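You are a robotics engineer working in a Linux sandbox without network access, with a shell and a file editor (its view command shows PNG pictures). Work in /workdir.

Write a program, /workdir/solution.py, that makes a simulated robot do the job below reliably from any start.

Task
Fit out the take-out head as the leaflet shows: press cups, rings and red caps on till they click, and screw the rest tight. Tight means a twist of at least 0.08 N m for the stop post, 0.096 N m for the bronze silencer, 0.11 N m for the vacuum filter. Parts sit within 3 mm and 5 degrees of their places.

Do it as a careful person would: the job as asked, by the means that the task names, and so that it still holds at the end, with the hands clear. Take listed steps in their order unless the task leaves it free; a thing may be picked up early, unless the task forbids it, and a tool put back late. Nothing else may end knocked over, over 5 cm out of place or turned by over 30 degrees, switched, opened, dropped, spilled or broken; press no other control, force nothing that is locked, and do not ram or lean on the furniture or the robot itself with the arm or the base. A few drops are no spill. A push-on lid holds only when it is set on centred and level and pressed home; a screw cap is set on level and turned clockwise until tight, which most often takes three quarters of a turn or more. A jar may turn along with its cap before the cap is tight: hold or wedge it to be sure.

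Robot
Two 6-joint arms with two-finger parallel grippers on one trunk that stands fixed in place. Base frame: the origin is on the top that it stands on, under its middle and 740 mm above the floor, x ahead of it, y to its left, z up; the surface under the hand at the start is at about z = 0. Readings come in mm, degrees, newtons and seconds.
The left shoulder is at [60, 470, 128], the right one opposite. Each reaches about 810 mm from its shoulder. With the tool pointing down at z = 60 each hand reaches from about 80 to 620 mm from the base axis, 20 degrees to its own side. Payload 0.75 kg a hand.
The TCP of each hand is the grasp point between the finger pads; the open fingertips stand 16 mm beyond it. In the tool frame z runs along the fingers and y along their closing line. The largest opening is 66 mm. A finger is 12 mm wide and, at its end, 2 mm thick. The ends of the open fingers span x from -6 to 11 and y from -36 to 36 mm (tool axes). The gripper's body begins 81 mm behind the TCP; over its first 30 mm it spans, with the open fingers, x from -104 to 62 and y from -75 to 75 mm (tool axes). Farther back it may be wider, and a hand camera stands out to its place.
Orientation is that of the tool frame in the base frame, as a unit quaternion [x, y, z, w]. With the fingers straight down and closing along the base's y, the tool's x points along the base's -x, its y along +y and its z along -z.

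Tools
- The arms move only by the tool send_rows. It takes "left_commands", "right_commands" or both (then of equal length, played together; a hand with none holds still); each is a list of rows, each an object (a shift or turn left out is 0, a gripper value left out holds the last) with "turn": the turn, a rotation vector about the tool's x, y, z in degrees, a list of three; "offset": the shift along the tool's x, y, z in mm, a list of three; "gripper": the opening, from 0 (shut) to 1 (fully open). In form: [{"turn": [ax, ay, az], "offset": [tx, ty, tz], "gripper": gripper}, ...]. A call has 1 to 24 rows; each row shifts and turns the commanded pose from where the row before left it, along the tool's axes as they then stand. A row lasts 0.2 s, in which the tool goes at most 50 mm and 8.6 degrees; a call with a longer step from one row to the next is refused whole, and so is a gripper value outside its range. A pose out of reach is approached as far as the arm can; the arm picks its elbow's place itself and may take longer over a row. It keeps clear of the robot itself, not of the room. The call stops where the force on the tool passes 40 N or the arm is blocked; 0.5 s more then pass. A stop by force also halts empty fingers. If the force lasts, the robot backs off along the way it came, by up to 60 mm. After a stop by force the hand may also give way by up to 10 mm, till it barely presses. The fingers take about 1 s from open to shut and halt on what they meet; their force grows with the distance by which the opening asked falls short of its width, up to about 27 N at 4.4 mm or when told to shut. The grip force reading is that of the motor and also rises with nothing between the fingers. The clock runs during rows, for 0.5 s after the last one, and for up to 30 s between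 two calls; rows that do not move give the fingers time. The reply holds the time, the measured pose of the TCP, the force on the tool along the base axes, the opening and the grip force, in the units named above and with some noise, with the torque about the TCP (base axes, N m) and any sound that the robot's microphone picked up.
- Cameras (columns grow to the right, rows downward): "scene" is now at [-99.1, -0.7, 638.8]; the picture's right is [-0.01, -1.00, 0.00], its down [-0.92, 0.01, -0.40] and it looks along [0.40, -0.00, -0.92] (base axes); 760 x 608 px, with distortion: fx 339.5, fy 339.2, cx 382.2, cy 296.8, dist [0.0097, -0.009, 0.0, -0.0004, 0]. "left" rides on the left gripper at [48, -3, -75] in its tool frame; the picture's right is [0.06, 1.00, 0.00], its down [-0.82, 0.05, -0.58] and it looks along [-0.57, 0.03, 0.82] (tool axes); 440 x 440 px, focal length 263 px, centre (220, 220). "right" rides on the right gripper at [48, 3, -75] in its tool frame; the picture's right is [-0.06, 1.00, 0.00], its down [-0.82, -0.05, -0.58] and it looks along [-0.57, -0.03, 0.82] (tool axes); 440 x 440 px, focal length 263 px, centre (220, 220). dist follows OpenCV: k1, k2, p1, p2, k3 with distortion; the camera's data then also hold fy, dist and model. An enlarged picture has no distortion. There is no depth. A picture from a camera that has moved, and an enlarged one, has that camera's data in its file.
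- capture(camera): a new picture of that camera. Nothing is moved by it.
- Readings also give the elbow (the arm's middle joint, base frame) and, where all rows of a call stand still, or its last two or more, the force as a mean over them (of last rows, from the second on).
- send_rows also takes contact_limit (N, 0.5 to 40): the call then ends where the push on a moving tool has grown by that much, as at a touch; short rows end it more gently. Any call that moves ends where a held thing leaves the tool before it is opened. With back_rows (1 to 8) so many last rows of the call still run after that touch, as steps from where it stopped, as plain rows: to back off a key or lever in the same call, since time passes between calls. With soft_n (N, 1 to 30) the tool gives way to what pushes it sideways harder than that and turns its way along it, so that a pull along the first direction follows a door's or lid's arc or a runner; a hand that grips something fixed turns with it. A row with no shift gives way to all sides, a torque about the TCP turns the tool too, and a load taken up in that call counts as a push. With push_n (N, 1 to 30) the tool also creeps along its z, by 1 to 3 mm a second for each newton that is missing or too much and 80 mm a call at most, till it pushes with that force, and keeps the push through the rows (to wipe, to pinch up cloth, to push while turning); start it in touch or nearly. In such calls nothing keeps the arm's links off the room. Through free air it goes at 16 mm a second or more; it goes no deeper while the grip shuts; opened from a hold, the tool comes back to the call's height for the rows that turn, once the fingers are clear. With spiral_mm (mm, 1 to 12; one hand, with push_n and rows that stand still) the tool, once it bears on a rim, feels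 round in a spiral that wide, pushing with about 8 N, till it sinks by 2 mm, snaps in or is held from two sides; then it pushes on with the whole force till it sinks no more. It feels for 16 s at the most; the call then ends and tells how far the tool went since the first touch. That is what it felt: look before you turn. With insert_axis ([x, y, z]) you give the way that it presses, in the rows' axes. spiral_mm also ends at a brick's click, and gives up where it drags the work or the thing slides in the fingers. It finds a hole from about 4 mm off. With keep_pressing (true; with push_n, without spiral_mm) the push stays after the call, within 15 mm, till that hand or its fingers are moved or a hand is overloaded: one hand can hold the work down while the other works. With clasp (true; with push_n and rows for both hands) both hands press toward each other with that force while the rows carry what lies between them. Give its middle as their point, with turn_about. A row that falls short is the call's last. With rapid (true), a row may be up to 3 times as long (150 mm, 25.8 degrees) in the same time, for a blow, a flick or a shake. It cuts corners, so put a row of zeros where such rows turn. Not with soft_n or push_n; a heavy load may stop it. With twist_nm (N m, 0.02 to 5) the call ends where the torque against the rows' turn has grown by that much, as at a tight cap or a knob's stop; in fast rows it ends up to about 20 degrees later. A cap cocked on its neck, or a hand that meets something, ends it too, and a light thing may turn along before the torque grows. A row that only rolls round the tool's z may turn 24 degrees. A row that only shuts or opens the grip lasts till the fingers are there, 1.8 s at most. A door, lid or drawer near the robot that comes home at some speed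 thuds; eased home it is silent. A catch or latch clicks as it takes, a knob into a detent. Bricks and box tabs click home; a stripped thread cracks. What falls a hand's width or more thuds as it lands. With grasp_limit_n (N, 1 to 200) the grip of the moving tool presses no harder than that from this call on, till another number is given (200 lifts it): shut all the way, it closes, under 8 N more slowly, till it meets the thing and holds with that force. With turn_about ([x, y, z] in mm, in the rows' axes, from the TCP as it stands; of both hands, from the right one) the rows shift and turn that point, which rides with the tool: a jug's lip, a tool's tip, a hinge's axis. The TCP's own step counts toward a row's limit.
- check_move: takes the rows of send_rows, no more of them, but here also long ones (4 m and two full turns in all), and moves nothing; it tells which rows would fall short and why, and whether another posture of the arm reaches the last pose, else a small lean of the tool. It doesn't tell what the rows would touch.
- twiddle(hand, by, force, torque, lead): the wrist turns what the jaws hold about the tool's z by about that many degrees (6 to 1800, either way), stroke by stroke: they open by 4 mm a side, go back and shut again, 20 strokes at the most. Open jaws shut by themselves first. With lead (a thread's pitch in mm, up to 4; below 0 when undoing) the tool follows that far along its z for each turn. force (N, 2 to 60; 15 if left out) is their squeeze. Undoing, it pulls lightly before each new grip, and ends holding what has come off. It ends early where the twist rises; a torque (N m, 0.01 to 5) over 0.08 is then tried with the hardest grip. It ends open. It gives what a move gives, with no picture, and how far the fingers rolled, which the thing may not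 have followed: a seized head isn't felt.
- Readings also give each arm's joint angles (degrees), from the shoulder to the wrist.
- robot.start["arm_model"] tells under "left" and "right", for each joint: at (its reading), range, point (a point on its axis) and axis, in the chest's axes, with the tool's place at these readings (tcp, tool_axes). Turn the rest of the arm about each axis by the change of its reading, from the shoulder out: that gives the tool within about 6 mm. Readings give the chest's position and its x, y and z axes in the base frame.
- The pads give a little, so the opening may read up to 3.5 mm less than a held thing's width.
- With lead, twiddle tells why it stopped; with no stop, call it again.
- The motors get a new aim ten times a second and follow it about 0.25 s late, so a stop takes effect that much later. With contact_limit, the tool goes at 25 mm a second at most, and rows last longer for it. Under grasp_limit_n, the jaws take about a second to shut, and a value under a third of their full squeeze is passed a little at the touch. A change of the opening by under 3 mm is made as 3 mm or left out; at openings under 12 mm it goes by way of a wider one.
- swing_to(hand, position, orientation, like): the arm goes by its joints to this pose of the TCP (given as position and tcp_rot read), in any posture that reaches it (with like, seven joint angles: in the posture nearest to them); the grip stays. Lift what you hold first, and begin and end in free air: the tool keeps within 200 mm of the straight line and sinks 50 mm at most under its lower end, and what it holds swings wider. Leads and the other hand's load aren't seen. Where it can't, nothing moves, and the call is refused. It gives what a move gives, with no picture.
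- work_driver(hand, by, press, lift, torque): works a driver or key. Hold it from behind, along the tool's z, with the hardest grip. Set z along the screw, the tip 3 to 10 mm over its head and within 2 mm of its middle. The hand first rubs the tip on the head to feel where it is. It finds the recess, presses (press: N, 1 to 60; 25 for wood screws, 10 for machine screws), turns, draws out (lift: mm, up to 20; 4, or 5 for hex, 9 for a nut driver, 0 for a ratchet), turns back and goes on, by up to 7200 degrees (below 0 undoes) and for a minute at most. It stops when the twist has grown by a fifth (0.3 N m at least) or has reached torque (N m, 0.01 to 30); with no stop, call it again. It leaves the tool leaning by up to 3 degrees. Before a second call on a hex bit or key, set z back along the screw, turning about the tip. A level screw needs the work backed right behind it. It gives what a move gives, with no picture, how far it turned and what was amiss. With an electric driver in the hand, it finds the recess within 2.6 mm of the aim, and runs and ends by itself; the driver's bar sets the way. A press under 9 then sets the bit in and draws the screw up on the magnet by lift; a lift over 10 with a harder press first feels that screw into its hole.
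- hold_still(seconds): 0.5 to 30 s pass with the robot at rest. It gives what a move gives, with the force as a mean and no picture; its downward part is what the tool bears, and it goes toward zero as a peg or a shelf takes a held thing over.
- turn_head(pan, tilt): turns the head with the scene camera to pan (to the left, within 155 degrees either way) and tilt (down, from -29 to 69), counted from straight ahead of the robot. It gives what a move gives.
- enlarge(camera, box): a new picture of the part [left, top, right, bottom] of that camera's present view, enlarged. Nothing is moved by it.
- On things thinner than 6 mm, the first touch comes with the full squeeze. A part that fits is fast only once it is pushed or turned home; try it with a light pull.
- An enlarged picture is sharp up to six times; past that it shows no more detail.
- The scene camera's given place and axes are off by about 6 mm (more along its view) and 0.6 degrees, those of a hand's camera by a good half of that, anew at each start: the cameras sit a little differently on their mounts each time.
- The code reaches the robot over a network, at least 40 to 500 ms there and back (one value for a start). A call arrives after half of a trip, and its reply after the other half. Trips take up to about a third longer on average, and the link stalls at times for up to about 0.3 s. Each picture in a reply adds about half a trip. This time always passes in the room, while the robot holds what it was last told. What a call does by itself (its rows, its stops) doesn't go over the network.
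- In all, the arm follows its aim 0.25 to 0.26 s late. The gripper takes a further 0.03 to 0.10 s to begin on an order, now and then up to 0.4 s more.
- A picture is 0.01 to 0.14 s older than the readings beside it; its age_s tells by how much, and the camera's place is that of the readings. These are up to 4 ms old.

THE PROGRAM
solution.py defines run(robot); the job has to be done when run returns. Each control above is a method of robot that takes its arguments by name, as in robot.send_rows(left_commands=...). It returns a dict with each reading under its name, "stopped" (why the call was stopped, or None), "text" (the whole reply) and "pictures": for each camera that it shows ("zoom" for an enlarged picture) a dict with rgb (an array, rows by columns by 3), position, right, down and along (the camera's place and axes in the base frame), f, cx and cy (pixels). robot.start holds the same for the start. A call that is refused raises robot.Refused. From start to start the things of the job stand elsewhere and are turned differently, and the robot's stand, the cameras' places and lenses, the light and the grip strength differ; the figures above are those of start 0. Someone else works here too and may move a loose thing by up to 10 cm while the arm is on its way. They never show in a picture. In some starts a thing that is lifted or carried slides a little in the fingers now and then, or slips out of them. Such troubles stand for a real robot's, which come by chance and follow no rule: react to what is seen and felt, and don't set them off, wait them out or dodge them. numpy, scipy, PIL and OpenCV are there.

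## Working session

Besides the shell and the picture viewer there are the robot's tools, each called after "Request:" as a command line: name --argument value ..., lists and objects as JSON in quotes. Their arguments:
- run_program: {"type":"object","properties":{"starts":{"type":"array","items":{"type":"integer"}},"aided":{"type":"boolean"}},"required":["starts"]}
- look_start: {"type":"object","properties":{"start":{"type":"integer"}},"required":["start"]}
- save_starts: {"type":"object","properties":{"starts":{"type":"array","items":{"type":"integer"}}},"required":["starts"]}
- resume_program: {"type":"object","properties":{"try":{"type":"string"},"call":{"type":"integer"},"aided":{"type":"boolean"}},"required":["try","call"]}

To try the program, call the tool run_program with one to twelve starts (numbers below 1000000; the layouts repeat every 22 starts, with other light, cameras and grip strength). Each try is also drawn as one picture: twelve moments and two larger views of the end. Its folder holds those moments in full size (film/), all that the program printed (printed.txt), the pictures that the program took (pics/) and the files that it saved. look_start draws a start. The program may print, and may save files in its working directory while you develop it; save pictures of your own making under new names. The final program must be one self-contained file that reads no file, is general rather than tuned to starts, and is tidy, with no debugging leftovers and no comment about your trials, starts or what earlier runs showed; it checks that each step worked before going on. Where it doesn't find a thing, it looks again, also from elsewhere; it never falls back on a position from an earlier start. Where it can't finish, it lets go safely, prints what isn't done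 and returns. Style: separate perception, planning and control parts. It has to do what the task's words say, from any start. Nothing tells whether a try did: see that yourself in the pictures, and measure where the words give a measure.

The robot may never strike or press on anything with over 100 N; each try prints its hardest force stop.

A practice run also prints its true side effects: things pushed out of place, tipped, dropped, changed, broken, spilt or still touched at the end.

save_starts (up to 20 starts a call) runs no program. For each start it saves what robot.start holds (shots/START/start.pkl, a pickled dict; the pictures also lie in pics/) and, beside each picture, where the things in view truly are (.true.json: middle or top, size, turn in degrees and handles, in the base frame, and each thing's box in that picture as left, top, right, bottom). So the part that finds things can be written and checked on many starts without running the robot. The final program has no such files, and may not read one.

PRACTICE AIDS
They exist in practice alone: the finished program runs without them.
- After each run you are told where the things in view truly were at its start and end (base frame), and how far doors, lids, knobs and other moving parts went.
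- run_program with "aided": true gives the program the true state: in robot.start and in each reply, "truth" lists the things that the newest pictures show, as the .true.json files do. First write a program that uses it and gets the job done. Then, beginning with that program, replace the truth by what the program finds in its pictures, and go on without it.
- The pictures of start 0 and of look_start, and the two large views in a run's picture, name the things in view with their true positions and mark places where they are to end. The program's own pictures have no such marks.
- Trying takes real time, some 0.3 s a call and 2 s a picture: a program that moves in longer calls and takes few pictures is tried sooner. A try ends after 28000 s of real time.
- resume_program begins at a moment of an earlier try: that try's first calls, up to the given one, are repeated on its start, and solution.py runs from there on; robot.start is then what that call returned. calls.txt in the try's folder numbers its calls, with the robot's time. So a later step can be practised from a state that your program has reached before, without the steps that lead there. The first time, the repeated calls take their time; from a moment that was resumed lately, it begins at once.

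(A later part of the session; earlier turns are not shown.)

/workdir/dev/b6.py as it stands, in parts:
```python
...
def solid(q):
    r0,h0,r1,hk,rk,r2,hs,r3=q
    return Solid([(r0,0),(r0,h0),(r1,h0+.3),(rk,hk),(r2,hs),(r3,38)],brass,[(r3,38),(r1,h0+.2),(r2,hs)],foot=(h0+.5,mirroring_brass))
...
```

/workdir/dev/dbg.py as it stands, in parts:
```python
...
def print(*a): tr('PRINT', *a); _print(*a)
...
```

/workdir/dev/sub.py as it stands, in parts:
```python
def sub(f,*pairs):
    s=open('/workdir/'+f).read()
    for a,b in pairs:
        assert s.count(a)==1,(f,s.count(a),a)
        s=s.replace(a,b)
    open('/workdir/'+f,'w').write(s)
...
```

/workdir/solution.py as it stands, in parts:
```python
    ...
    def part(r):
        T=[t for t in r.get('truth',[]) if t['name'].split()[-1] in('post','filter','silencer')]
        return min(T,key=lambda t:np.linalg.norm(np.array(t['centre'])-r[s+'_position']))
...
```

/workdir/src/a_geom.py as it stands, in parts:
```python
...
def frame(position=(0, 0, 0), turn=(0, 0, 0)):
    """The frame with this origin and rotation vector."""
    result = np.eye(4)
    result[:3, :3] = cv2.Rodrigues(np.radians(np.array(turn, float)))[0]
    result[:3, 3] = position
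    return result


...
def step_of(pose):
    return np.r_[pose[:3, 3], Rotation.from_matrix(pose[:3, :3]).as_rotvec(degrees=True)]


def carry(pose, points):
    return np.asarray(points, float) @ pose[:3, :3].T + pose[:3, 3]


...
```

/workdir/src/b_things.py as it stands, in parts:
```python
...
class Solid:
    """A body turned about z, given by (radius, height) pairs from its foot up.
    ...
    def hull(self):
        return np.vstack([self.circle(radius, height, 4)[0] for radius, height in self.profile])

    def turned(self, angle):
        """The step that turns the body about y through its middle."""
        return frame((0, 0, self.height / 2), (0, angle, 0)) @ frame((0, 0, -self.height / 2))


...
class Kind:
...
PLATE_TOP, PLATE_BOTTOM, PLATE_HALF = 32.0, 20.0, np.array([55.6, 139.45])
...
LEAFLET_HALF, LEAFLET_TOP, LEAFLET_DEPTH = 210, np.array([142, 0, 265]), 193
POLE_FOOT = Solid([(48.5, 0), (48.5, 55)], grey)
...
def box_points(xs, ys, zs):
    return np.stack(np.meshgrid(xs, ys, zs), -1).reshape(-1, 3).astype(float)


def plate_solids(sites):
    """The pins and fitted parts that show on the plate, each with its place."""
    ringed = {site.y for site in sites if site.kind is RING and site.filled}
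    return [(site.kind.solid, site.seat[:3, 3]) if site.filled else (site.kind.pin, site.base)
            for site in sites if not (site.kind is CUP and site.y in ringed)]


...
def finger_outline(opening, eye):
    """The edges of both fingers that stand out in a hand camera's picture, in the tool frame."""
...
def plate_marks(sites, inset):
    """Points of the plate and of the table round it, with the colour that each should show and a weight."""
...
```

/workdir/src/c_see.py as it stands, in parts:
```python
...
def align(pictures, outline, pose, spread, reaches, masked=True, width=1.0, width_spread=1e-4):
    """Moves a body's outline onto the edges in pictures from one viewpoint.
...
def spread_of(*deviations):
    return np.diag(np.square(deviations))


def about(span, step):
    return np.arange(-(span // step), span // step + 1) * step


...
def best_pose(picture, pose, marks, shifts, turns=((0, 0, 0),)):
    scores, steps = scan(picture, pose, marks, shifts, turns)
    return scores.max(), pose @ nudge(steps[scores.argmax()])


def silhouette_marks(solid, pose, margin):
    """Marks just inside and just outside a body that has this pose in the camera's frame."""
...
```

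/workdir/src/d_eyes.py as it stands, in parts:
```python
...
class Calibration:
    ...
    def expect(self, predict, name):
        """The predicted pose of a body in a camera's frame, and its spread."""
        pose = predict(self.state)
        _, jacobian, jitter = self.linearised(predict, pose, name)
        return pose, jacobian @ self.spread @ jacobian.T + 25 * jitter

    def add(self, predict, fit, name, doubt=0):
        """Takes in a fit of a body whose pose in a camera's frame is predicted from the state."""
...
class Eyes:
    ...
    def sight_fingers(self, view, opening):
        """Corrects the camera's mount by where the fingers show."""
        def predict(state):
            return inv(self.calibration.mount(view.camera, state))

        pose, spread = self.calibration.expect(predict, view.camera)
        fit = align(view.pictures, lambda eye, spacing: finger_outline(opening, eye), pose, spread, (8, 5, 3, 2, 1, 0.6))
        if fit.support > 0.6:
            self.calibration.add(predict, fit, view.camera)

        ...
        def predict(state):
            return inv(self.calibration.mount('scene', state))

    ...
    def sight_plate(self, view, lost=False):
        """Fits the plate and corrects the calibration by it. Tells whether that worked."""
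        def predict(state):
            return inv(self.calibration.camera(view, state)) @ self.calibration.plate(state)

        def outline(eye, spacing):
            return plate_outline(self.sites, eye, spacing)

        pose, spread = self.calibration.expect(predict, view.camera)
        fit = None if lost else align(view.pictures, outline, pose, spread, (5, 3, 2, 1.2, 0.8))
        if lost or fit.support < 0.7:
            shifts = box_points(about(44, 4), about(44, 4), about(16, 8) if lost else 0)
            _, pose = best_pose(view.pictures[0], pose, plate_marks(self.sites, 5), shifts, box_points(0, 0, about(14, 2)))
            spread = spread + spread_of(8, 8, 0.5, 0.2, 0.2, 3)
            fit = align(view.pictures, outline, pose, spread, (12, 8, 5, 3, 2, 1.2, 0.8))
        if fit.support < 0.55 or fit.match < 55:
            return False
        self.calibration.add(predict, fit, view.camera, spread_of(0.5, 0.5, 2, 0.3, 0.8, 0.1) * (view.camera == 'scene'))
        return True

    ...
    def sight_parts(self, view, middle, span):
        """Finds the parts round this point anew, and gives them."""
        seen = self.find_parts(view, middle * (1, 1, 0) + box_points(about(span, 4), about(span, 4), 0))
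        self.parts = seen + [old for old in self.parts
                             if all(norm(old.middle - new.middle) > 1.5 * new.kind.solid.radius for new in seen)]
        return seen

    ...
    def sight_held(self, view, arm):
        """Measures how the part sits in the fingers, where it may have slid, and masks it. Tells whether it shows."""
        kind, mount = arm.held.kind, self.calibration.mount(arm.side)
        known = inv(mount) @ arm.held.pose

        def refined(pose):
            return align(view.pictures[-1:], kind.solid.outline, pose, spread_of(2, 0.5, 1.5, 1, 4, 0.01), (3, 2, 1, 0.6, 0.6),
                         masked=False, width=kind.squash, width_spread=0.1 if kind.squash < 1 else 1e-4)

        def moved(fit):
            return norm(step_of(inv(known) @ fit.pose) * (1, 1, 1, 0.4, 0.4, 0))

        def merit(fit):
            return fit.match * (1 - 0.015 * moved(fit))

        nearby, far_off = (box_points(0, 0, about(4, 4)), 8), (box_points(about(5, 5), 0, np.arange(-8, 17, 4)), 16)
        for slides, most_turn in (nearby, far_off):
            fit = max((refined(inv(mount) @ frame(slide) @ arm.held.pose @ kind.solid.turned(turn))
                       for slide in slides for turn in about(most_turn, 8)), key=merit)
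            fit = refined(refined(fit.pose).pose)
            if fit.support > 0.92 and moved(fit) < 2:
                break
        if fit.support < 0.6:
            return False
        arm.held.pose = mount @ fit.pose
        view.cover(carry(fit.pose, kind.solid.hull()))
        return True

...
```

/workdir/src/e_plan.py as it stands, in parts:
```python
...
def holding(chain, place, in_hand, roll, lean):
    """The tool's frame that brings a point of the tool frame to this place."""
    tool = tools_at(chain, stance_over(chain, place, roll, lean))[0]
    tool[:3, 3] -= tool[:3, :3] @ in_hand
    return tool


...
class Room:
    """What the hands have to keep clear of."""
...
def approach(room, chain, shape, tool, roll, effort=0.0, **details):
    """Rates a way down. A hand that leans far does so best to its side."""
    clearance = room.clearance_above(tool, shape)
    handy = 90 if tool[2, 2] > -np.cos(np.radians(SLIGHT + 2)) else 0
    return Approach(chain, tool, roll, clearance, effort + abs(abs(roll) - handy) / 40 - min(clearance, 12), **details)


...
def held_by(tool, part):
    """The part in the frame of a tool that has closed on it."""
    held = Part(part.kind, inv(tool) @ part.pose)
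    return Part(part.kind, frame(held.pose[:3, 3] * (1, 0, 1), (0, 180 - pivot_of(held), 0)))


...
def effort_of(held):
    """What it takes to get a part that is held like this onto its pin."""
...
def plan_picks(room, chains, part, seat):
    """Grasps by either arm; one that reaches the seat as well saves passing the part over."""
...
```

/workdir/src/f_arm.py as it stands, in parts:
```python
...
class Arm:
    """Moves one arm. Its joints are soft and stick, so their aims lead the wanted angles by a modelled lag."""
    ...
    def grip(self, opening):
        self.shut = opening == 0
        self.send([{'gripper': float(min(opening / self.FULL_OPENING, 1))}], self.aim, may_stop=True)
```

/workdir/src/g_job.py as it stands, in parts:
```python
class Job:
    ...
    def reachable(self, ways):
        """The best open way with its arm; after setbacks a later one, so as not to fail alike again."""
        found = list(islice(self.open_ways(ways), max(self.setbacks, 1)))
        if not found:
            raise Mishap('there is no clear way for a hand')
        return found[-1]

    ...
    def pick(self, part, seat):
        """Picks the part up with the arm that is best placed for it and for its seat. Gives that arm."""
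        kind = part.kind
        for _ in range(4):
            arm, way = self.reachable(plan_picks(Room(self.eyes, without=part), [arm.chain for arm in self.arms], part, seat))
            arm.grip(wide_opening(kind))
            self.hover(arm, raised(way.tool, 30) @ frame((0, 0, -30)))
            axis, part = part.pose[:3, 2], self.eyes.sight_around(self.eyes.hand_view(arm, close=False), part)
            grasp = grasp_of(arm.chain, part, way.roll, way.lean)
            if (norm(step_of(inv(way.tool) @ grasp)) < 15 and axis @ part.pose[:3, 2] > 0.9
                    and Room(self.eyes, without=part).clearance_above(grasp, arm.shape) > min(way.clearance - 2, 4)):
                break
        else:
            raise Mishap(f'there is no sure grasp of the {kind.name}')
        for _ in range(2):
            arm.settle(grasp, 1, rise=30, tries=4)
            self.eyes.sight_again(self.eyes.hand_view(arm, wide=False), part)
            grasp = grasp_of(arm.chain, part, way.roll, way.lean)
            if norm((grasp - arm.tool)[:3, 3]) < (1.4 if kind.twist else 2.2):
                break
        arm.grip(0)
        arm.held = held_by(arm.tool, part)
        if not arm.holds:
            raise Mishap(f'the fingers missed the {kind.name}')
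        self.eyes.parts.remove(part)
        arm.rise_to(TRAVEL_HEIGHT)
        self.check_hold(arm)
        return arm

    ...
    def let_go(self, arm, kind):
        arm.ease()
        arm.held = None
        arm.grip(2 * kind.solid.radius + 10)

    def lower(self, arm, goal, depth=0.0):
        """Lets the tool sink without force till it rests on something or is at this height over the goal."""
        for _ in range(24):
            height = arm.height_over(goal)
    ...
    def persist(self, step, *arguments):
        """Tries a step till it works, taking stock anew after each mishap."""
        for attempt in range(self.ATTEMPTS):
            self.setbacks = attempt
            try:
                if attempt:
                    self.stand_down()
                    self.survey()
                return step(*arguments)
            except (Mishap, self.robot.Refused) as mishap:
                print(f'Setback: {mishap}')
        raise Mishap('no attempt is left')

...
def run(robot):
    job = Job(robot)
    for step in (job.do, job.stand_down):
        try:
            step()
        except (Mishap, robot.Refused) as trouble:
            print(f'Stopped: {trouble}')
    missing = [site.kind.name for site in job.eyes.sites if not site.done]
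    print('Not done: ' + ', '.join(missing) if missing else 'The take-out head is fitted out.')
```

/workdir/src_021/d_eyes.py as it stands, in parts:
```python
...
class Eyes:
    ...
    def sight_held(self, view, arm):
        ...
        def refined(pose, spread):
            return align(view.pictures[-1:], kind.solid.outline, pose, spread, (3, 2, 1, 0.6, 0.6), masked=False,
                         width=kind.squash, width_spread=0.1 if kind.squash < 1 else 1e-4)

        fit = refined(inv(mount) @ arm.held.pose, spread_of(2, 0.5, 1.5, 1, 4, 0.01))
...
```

```bash
cd /workdir; awk 'length>120{print FILENAME":"FNR":"$0}' src/*.py
```

```text
src/b_things.py:181:RING = Kind('centring ring', Solid([(19.5, 0), (19.5, 35.5), (19, 36)], pale, foot=(7, None), bore=(14.3, 33), groove=6),
src/b_things.py:266:            points = outward * PLATE_HALF[axis] + (0, 0, PLATE_TOP) + np.outer(np.arange(-length, length, 2 * spacing), along)
src/b_things.py:289:        for start, end, outward, count in ((near, far, -side, 6), (outer, near_root, side, 16), (far, far_root, -side, 16)):
src/c_see.py:186:    lying = [frame((0, 0, solid.radius - solid.height / 2), (0, 0, yaw)) @ solid.turned(90) for yaw in range(0, 360, 20)]
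src/d_eyes.py:60:        jacobian = np.array([step_of(back @ predict(self.state + change)) - step for change in np.eye(33) / 100]).T * 100
src/d_eyes.py:154:        fit = align(view.pictures, lambda eye, spacing: finger_outline(opening, eye), pose, spread, (8, 5, 3, 2, 1, 0.6))
src/d_eyes.py:164:        _, pose = best_pose(view.pictures[0], pose, silhouette_marks(POLE_FOOT, pose, 3), box_points(about(30, 2), about(30, 2), 0))
src/d_eyes.py:181:            _, pose = best_pose(view.pictures[0], pose, plate_marks(self.sites, 5), shifts, box_points(0, 0, about(14, 2)))
src/d_eyes.py:186:        self.calibration.add(predict, fit, view.camera, spread_of(0.5, 0.5, 2, 0.3, 0.8, 0.1) * (view.camera == 'scene'))
src/d_eyes.py:212:        fixtures = [carry(plate, solid.hull() + place) for solid, place in plate_solids(self.sites)] + [POLE_FOOT.hull()]
src/d_eyes.py:254:        same = [new for new in self.sight_parts(view, part.middle, 80) if new.kind is kind and norm(new.middle - part.middle) < 20]
src/d_eyes.py:279:            return align(view.pictures[-1:], kind.solid.outline, pose, spread_of(2, 0.5, 1.5, 1, 4, 0.01), (3, 2, 1, 0.6, 0.6),
src/d_eyes.py:305:        fit = max((align(view.pictures, site.kind.solid.outline, seat @ frame((0, 0, gap)), spread_of(0.4, 0.4, 3, 1.5, 1.5, 0.01),
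src/e_plan.py:24:    tools[:, :2, 3] = chain.shoulder[:2] + radius[:, None] * np.c_[np.cos(np.radians(azimuth)), np.sin(np.radians(azimuth))]
src/e_plan.py:65:    return np.vstack([fingers, rail, camera, motor, *wrist] + ([carry(held.pose, held.kind.solid.hull())] if held else []))
src/e_plan.py:95:            distances.append(np.max([z * up[0] - x * up[2], abs(y) - LEAFLET_HALF, z - LEAFLET_TOP[2], x - LEAFLET_DEPTH], 0) - 6)
src/e_plan.py:221:                ways.append(approach(room, chain, shape, tool, roll, effort_of(held_by(tool, part)) + abs(lean) / 25, lean=lean))
src/e_plan.py:247:    return holding(chain, middle + (0, 0, held.kind.solid.radius * np.sin(np.radians(missing))), held.middle, roll, lean)
src/e_plan.py:259:    costs = np.maximum(strain, 0) / 3 + 8 * (places[:, 2] > 0) - (np.minimum(space, 100) / 3 if roomy else np.minimum(space, 20))
src/f_arm.py:28:        self.clicked |= any(line.startswith('heard') and ('snap' in line or 'click' in line) for line in self.text.split('\n'))
src/f_arm.py:101:        strays = [frame((margin * x, margin * y, z)) @ tool for z in (35, 0) for x, y in ((1, 0), (0, 1), (-1, 0), (0, -1))]
src/g_job.py:103:            arm, way = self.reachable(plan_picks(Room(self.eyes, without=part), [arm.chain for arm in self.arms], part, seat))
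```

```bash
cd /workdir; cp -r src src_bak_0530; python3 - <<'E'
import sys; sys.path.insert(0,'dev')
from sub import *
sub('src/b_things.py',
("""RING = Kind('centring ring', Solid([(19.5, 0), (19.5, 35.5), (19, 36)], pale, foot=(7, None), bore=(14.3, 33), groove=6),
""","""RING = Kind('centring ring', Solid([(19.5, 0), (19.5, 35.5), (19, 36)],
                                   pale, foot=(7, None), bore=(14.3, 33), groove=6),
"""),
("""            points = outward * PLATE_HALF[axis] + (0, 0, PLATE_TOP) + np.outer(np.arange(-length, length, 2 * spacing), along)
""","""            middle = outward * PLATE_HALF[axis] + (0, 0, PLATE_TOP)
            points = middle + np.outer(np.arange(-length, length, 2 * spacing), along)
"""),
("""        for start, end, outward, count in ((near, far, -side, 6), (outer, near_root, side, 16), (far, far_root, -side, 16)):
""","""        lines = (near, far, -side, 6), (outer, near_root, side, 16), (far, far_root, -side, 16)
        for start, end, outward, count in lines:
"""))
sub('src/c_see.py',
("""    lying = [frame((0, 0, solid.radius - solid.height / 2), (0, 0, yaw)) @ solid.turned(90) for yaw in range(0, 360, 20)]
""","""    lying = [frame((0, 0, solid.radius - solid.height / 2), (0, 0, yaw)) @ solid.turned(90)
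             for yaw in range(0, 360, 20)]
"""))
sub('src/d_eyes.py',
("""        jacobian = np.array([step_of(back @ predict(self.state + change)) - step for change in np.eye(33) / 100]).T * 100
""","""        changed = [step_of(back @ predict(self.state + change)) for change in np.eye(33) / 100]
        jacobian = (np.array(changed) - step).T * 100
"""),
("""        pose, spread = self.calibration.expect(predict, view.camera)
        fit = align(view.pictures, lambda eye, spacing: finger_outline(opening, eye), pose, spread, (8, 5, 3, 2, 1, 0.6))
""","""        def outline(eye, _):
            return finger_outline(opening, eye)

        pose, spread = self.calibration.expect(predict, view.camera)
        fit = align(view.pictures, outline, pose, spread, (8, 5, 3, 2, 1, 0.6))
"""),
("""        _, pose = best_pose(view.pictures[0], pose, silhouette_marks(POLE_FOOT, pose, 3), box_points(about(30, 2), about(30, 2), 0))
""","""        shifts = box_points(about(30, 2), about(30, 2), 0)
        _, pose = best_pose(view.pictures[0], pose, silhouette_marks(POLE_FOOT, pose, 3), shifts)
"""),
("""            shifts = box_points(about(44, 4), about(44, 4), about(16, 8) if lost else 0)
            _, pose = best_pose(view.pictures[0], pose, plate_marks(self.sites, 5), shifts, box_points(0, 0, about(14, 2)))
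""","""            shifts = box_points(about(44, 4), about(44, 4), about(16, 8) if lost else 0)
            turns = box_points(0, 0, about(14, 2))
            _, pose = best_pose(view.pictures[0], pose, plate_marks(self.sites, 5), shifts, turns)
"""),
("""        self.calibration.add(predict, fit, view.camera, spread_of(0.5, 0.5, 2, 0.3, 0.8, 0.1) * (view.camera == 'scene'))
""","""        doubt = spread_of(0.5, 0.5, 2, 0.3, 0.8, 0.1) if view.camera == 'scene' else 0
        self.calibration.add(predict, fit, view.camera, doubt)
"""),
("""        fixtures = [carry(plate, solid.hull() + place) for solid, place in plate_solids(self.sites)] + [POLE_FOOT.hull()]
        for points in fixtures:
""","""        fixtures = [carry(plate, solid.hull() + place) for solid, place in plate_solids(self.sites)]
        for points in fixtures + [POLE_FOOT.hull()]:
"""),
("""        same = [new for new in self.sight_parts(view, part.middle, 80) if new.kind is kind and norm(new.middle - part.middle) < 20]
""","""        same = [new for new in self.sight_parts(view, part.middle, 80)
                if new.kind is kind and norm(new.middle - part.middle) < 20]
"""),
("""            return align(view.pictures[-1:], kind.solid.outline, pose, spread_of(2, 0.5, 1.5, 1, 4, 0.01), (3, 2, 1, 0.6, 0.6),
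                         masked=False, width=kind.squash, width_spread=0.1 if kind.squash < 1 else 1e-4)
""","""            return align(view.pictures[-1:], kind.solid.outline, pose, spread, (3, 2, 1, 0.6, 0.6),
                         masked=False, width=kind.squash, width_spread=0.1 if kind.squash < 1 else 1e-4)
"""),
("""        known = inv(mount) @ arm.held.pose
""","""        known, spread = inv(mount) @ arm.held.pose, spread_of(2, 0.5, 1.5, 1, 4, 0.01)
"""),
("""        fit = max((align(view.pictures, site.kind.solid.outline, seat @ frame((0, 0, gap)), spread_of(0.4, 0.4, 3, 1.5, 1.5, 0.01),
                         (4, 3, 2, 1.2, 0.8)) for gap in (0, 5, 10)), key=lambda fit: fit.match)
""","""        spread = spread_of(0.4, 0.4, 3, 1.5, 1.5, 0.01)
        fits = [align(view.pictures, site.kind.solid.outline, seat @ frame((0, 0, gap)), spread, (4, 3, 2, 1.2, 0.8))
                for gap in (0, 5, 10)]
        fit = max(fits, key=lambda fit: fit.match)
"""))
sub('src/e_plan.py',
("""    tools[:, :2, 3] = chain.shoulder[:2] + radius[:, None] * np.c_[np.cos(np.radians(azimuth)), np.sin(np.radians(azimuth))]
""","""    outward = np.c_[np.cos(np.radians(azimuth)), np.sin(np.radians(azimuth))]
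    tools[:, :2, 3] = chain.shoulder[:2] + radius[:, None] * outward
"""),
("""    return np.vstack([fingers, rail, camera, motor, *wrist] + ([carry(held.pose, held.kind.solid.hull())] if held else []))
""","""    load = [carry(held.pose, held.kind.solid.hull())] if held else []
    return np.vstack([fingers, rail, camera, motor, *wrist, *load])
"""),
("""            distances.append(np.max([z * up[0] - x * up[2], abs(y) - LEAFLET_HALF, z - LEAFLET_TOP[2], x - LEAFLET_DEPTH], 0) - 6)
""","""            faces = z * up[0] - x * up[2], abs(y) - LEAFLET_HALF, z - LEAFLET_TOP[2], x - LEAFLET_DEPTH
            distances.append(np.max(faces, 0) - 6)
"""),
("""                ways.append(approach(room, chain, shape, tool, roll, effort_of(held_by(tool, part)) + abs(lean) / 25, lean=lean))
""","""                effort = effort_of(held_by(tool, part)) + abs(lean) / 25
                ways.append(approach(room, chain, shape, tool, roll, effort, lean=lean))
"""),
("""    return holding(chain, middle + (0, 0, held.kind.solid.radius * np.sin(np.radians(missing))), held.middle, roll, lean)
""","""    on_rim = held.kind.solid.radius * np.sin(np.radians(missing))
    return holding(chain, middle + (0, 0, on_rim), held.middle, roll, lean)
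"""),
("""    costs = np.maximum(strain, 0) / 3 + 8 * (places[:, 2] > 0) - (np.minimum(space, 100) / 3 if roomy else np.minimum(space, 20))
""","""    comfort = np.minimum(space, 100) / 3 if roomy else np.minimum(space, 20)
    costs = np.maximum(strain, 0) / 3 + 8 * (places[:, 2] > 0) - comfort
"""))
sub('src/f_arm.py',
("""        self.clicked |= any(line.startswith('heard') and ('snap' in line or 'click' in line) for line in self.text.split('\\n'))
""","""        sounds = [line for line in self.text.split('\\n') if line.startswith('heard')]
        self.clicked |= any('snap' in sound or 'click' in sound for sound in sounds)
"""),
("""        strays = [frame((margin * x, margin * y, z)) @ tool for z in (35, 0) for x, y in ((1, 0), (0, 1), (-1, 0), (0, -1))]
""","""        strays = [frame((margin * x, margin * y, z)) @ tool
                  for z in (35, 0) for x, y in ((1, 0), (0, 1), (-1, 0), (0, -1))]
"""))
sub('src/g_job.py',
("""        kind = part.kind
        for _ in range(4):
            arm, way = self.reachable(plan_picks(Room(self.eyes, without=part), [arm.chain for arm in self.arms], part, seat))
""","""        kind, chains = part.kind, [arm.chain for arm in self.arms]
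        for _ in range(4):
            arm, way = self.reachable(plan_picks(Room(self.eyes, without=part), chains, part, seat))
"""),
("""        arm.grip(2 * kind.solid.radius + 10)
        return max(twists) >= ample or np.mean(twists[-4:]) > kind.twist + Arm.ROLL_FRICTION
""","""        arm.grip(2 * kind.solid.radius + 10)
        twist = (max(twists) if max(twists) >= ample else np.mean(twists[-4:])) - Arm.ROLL_FRICTION
        print(f'The {kind.name} took a twist of {twist:.2f} N m; {kind.twist} are needed.')
        return twist > kind.twist
"""),
("except (Mishap, self.robot.Refused) as mishap:","except (Mishap, ValueError, self.robot.Refused) as mishap:"),
("except (Mishap, robot.Refused) as trouble:","except (Mishap, ValueError, robot.Refused) as trouble:"))
E
sed -i 's/^        survey0(e); e.parts = \(.*\)$/        r = survey0(e); e.parts = \1; return r/' dev/faults.py; grep -n survey0 dev/faults.py
awk 'length>120{print FILENAME":"FNR":"$0}' src/*.py; ./b.sh; cat src/*.py > /tmp/clean.py; python3 -m pyflakes /tmp/clean.py 2>&1 | head
```

```text
6:    fit0, glide0, line0, press0, survey0 = Job.fit, Arm.glide, Job.line_up, Job.press, Eyes.survey
14:        r = survey0(e); e.parts = [p for p in e.parts if p.kind is not FAULT.get('hidden')]; return r
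python3.13: No module named pyflakes
```

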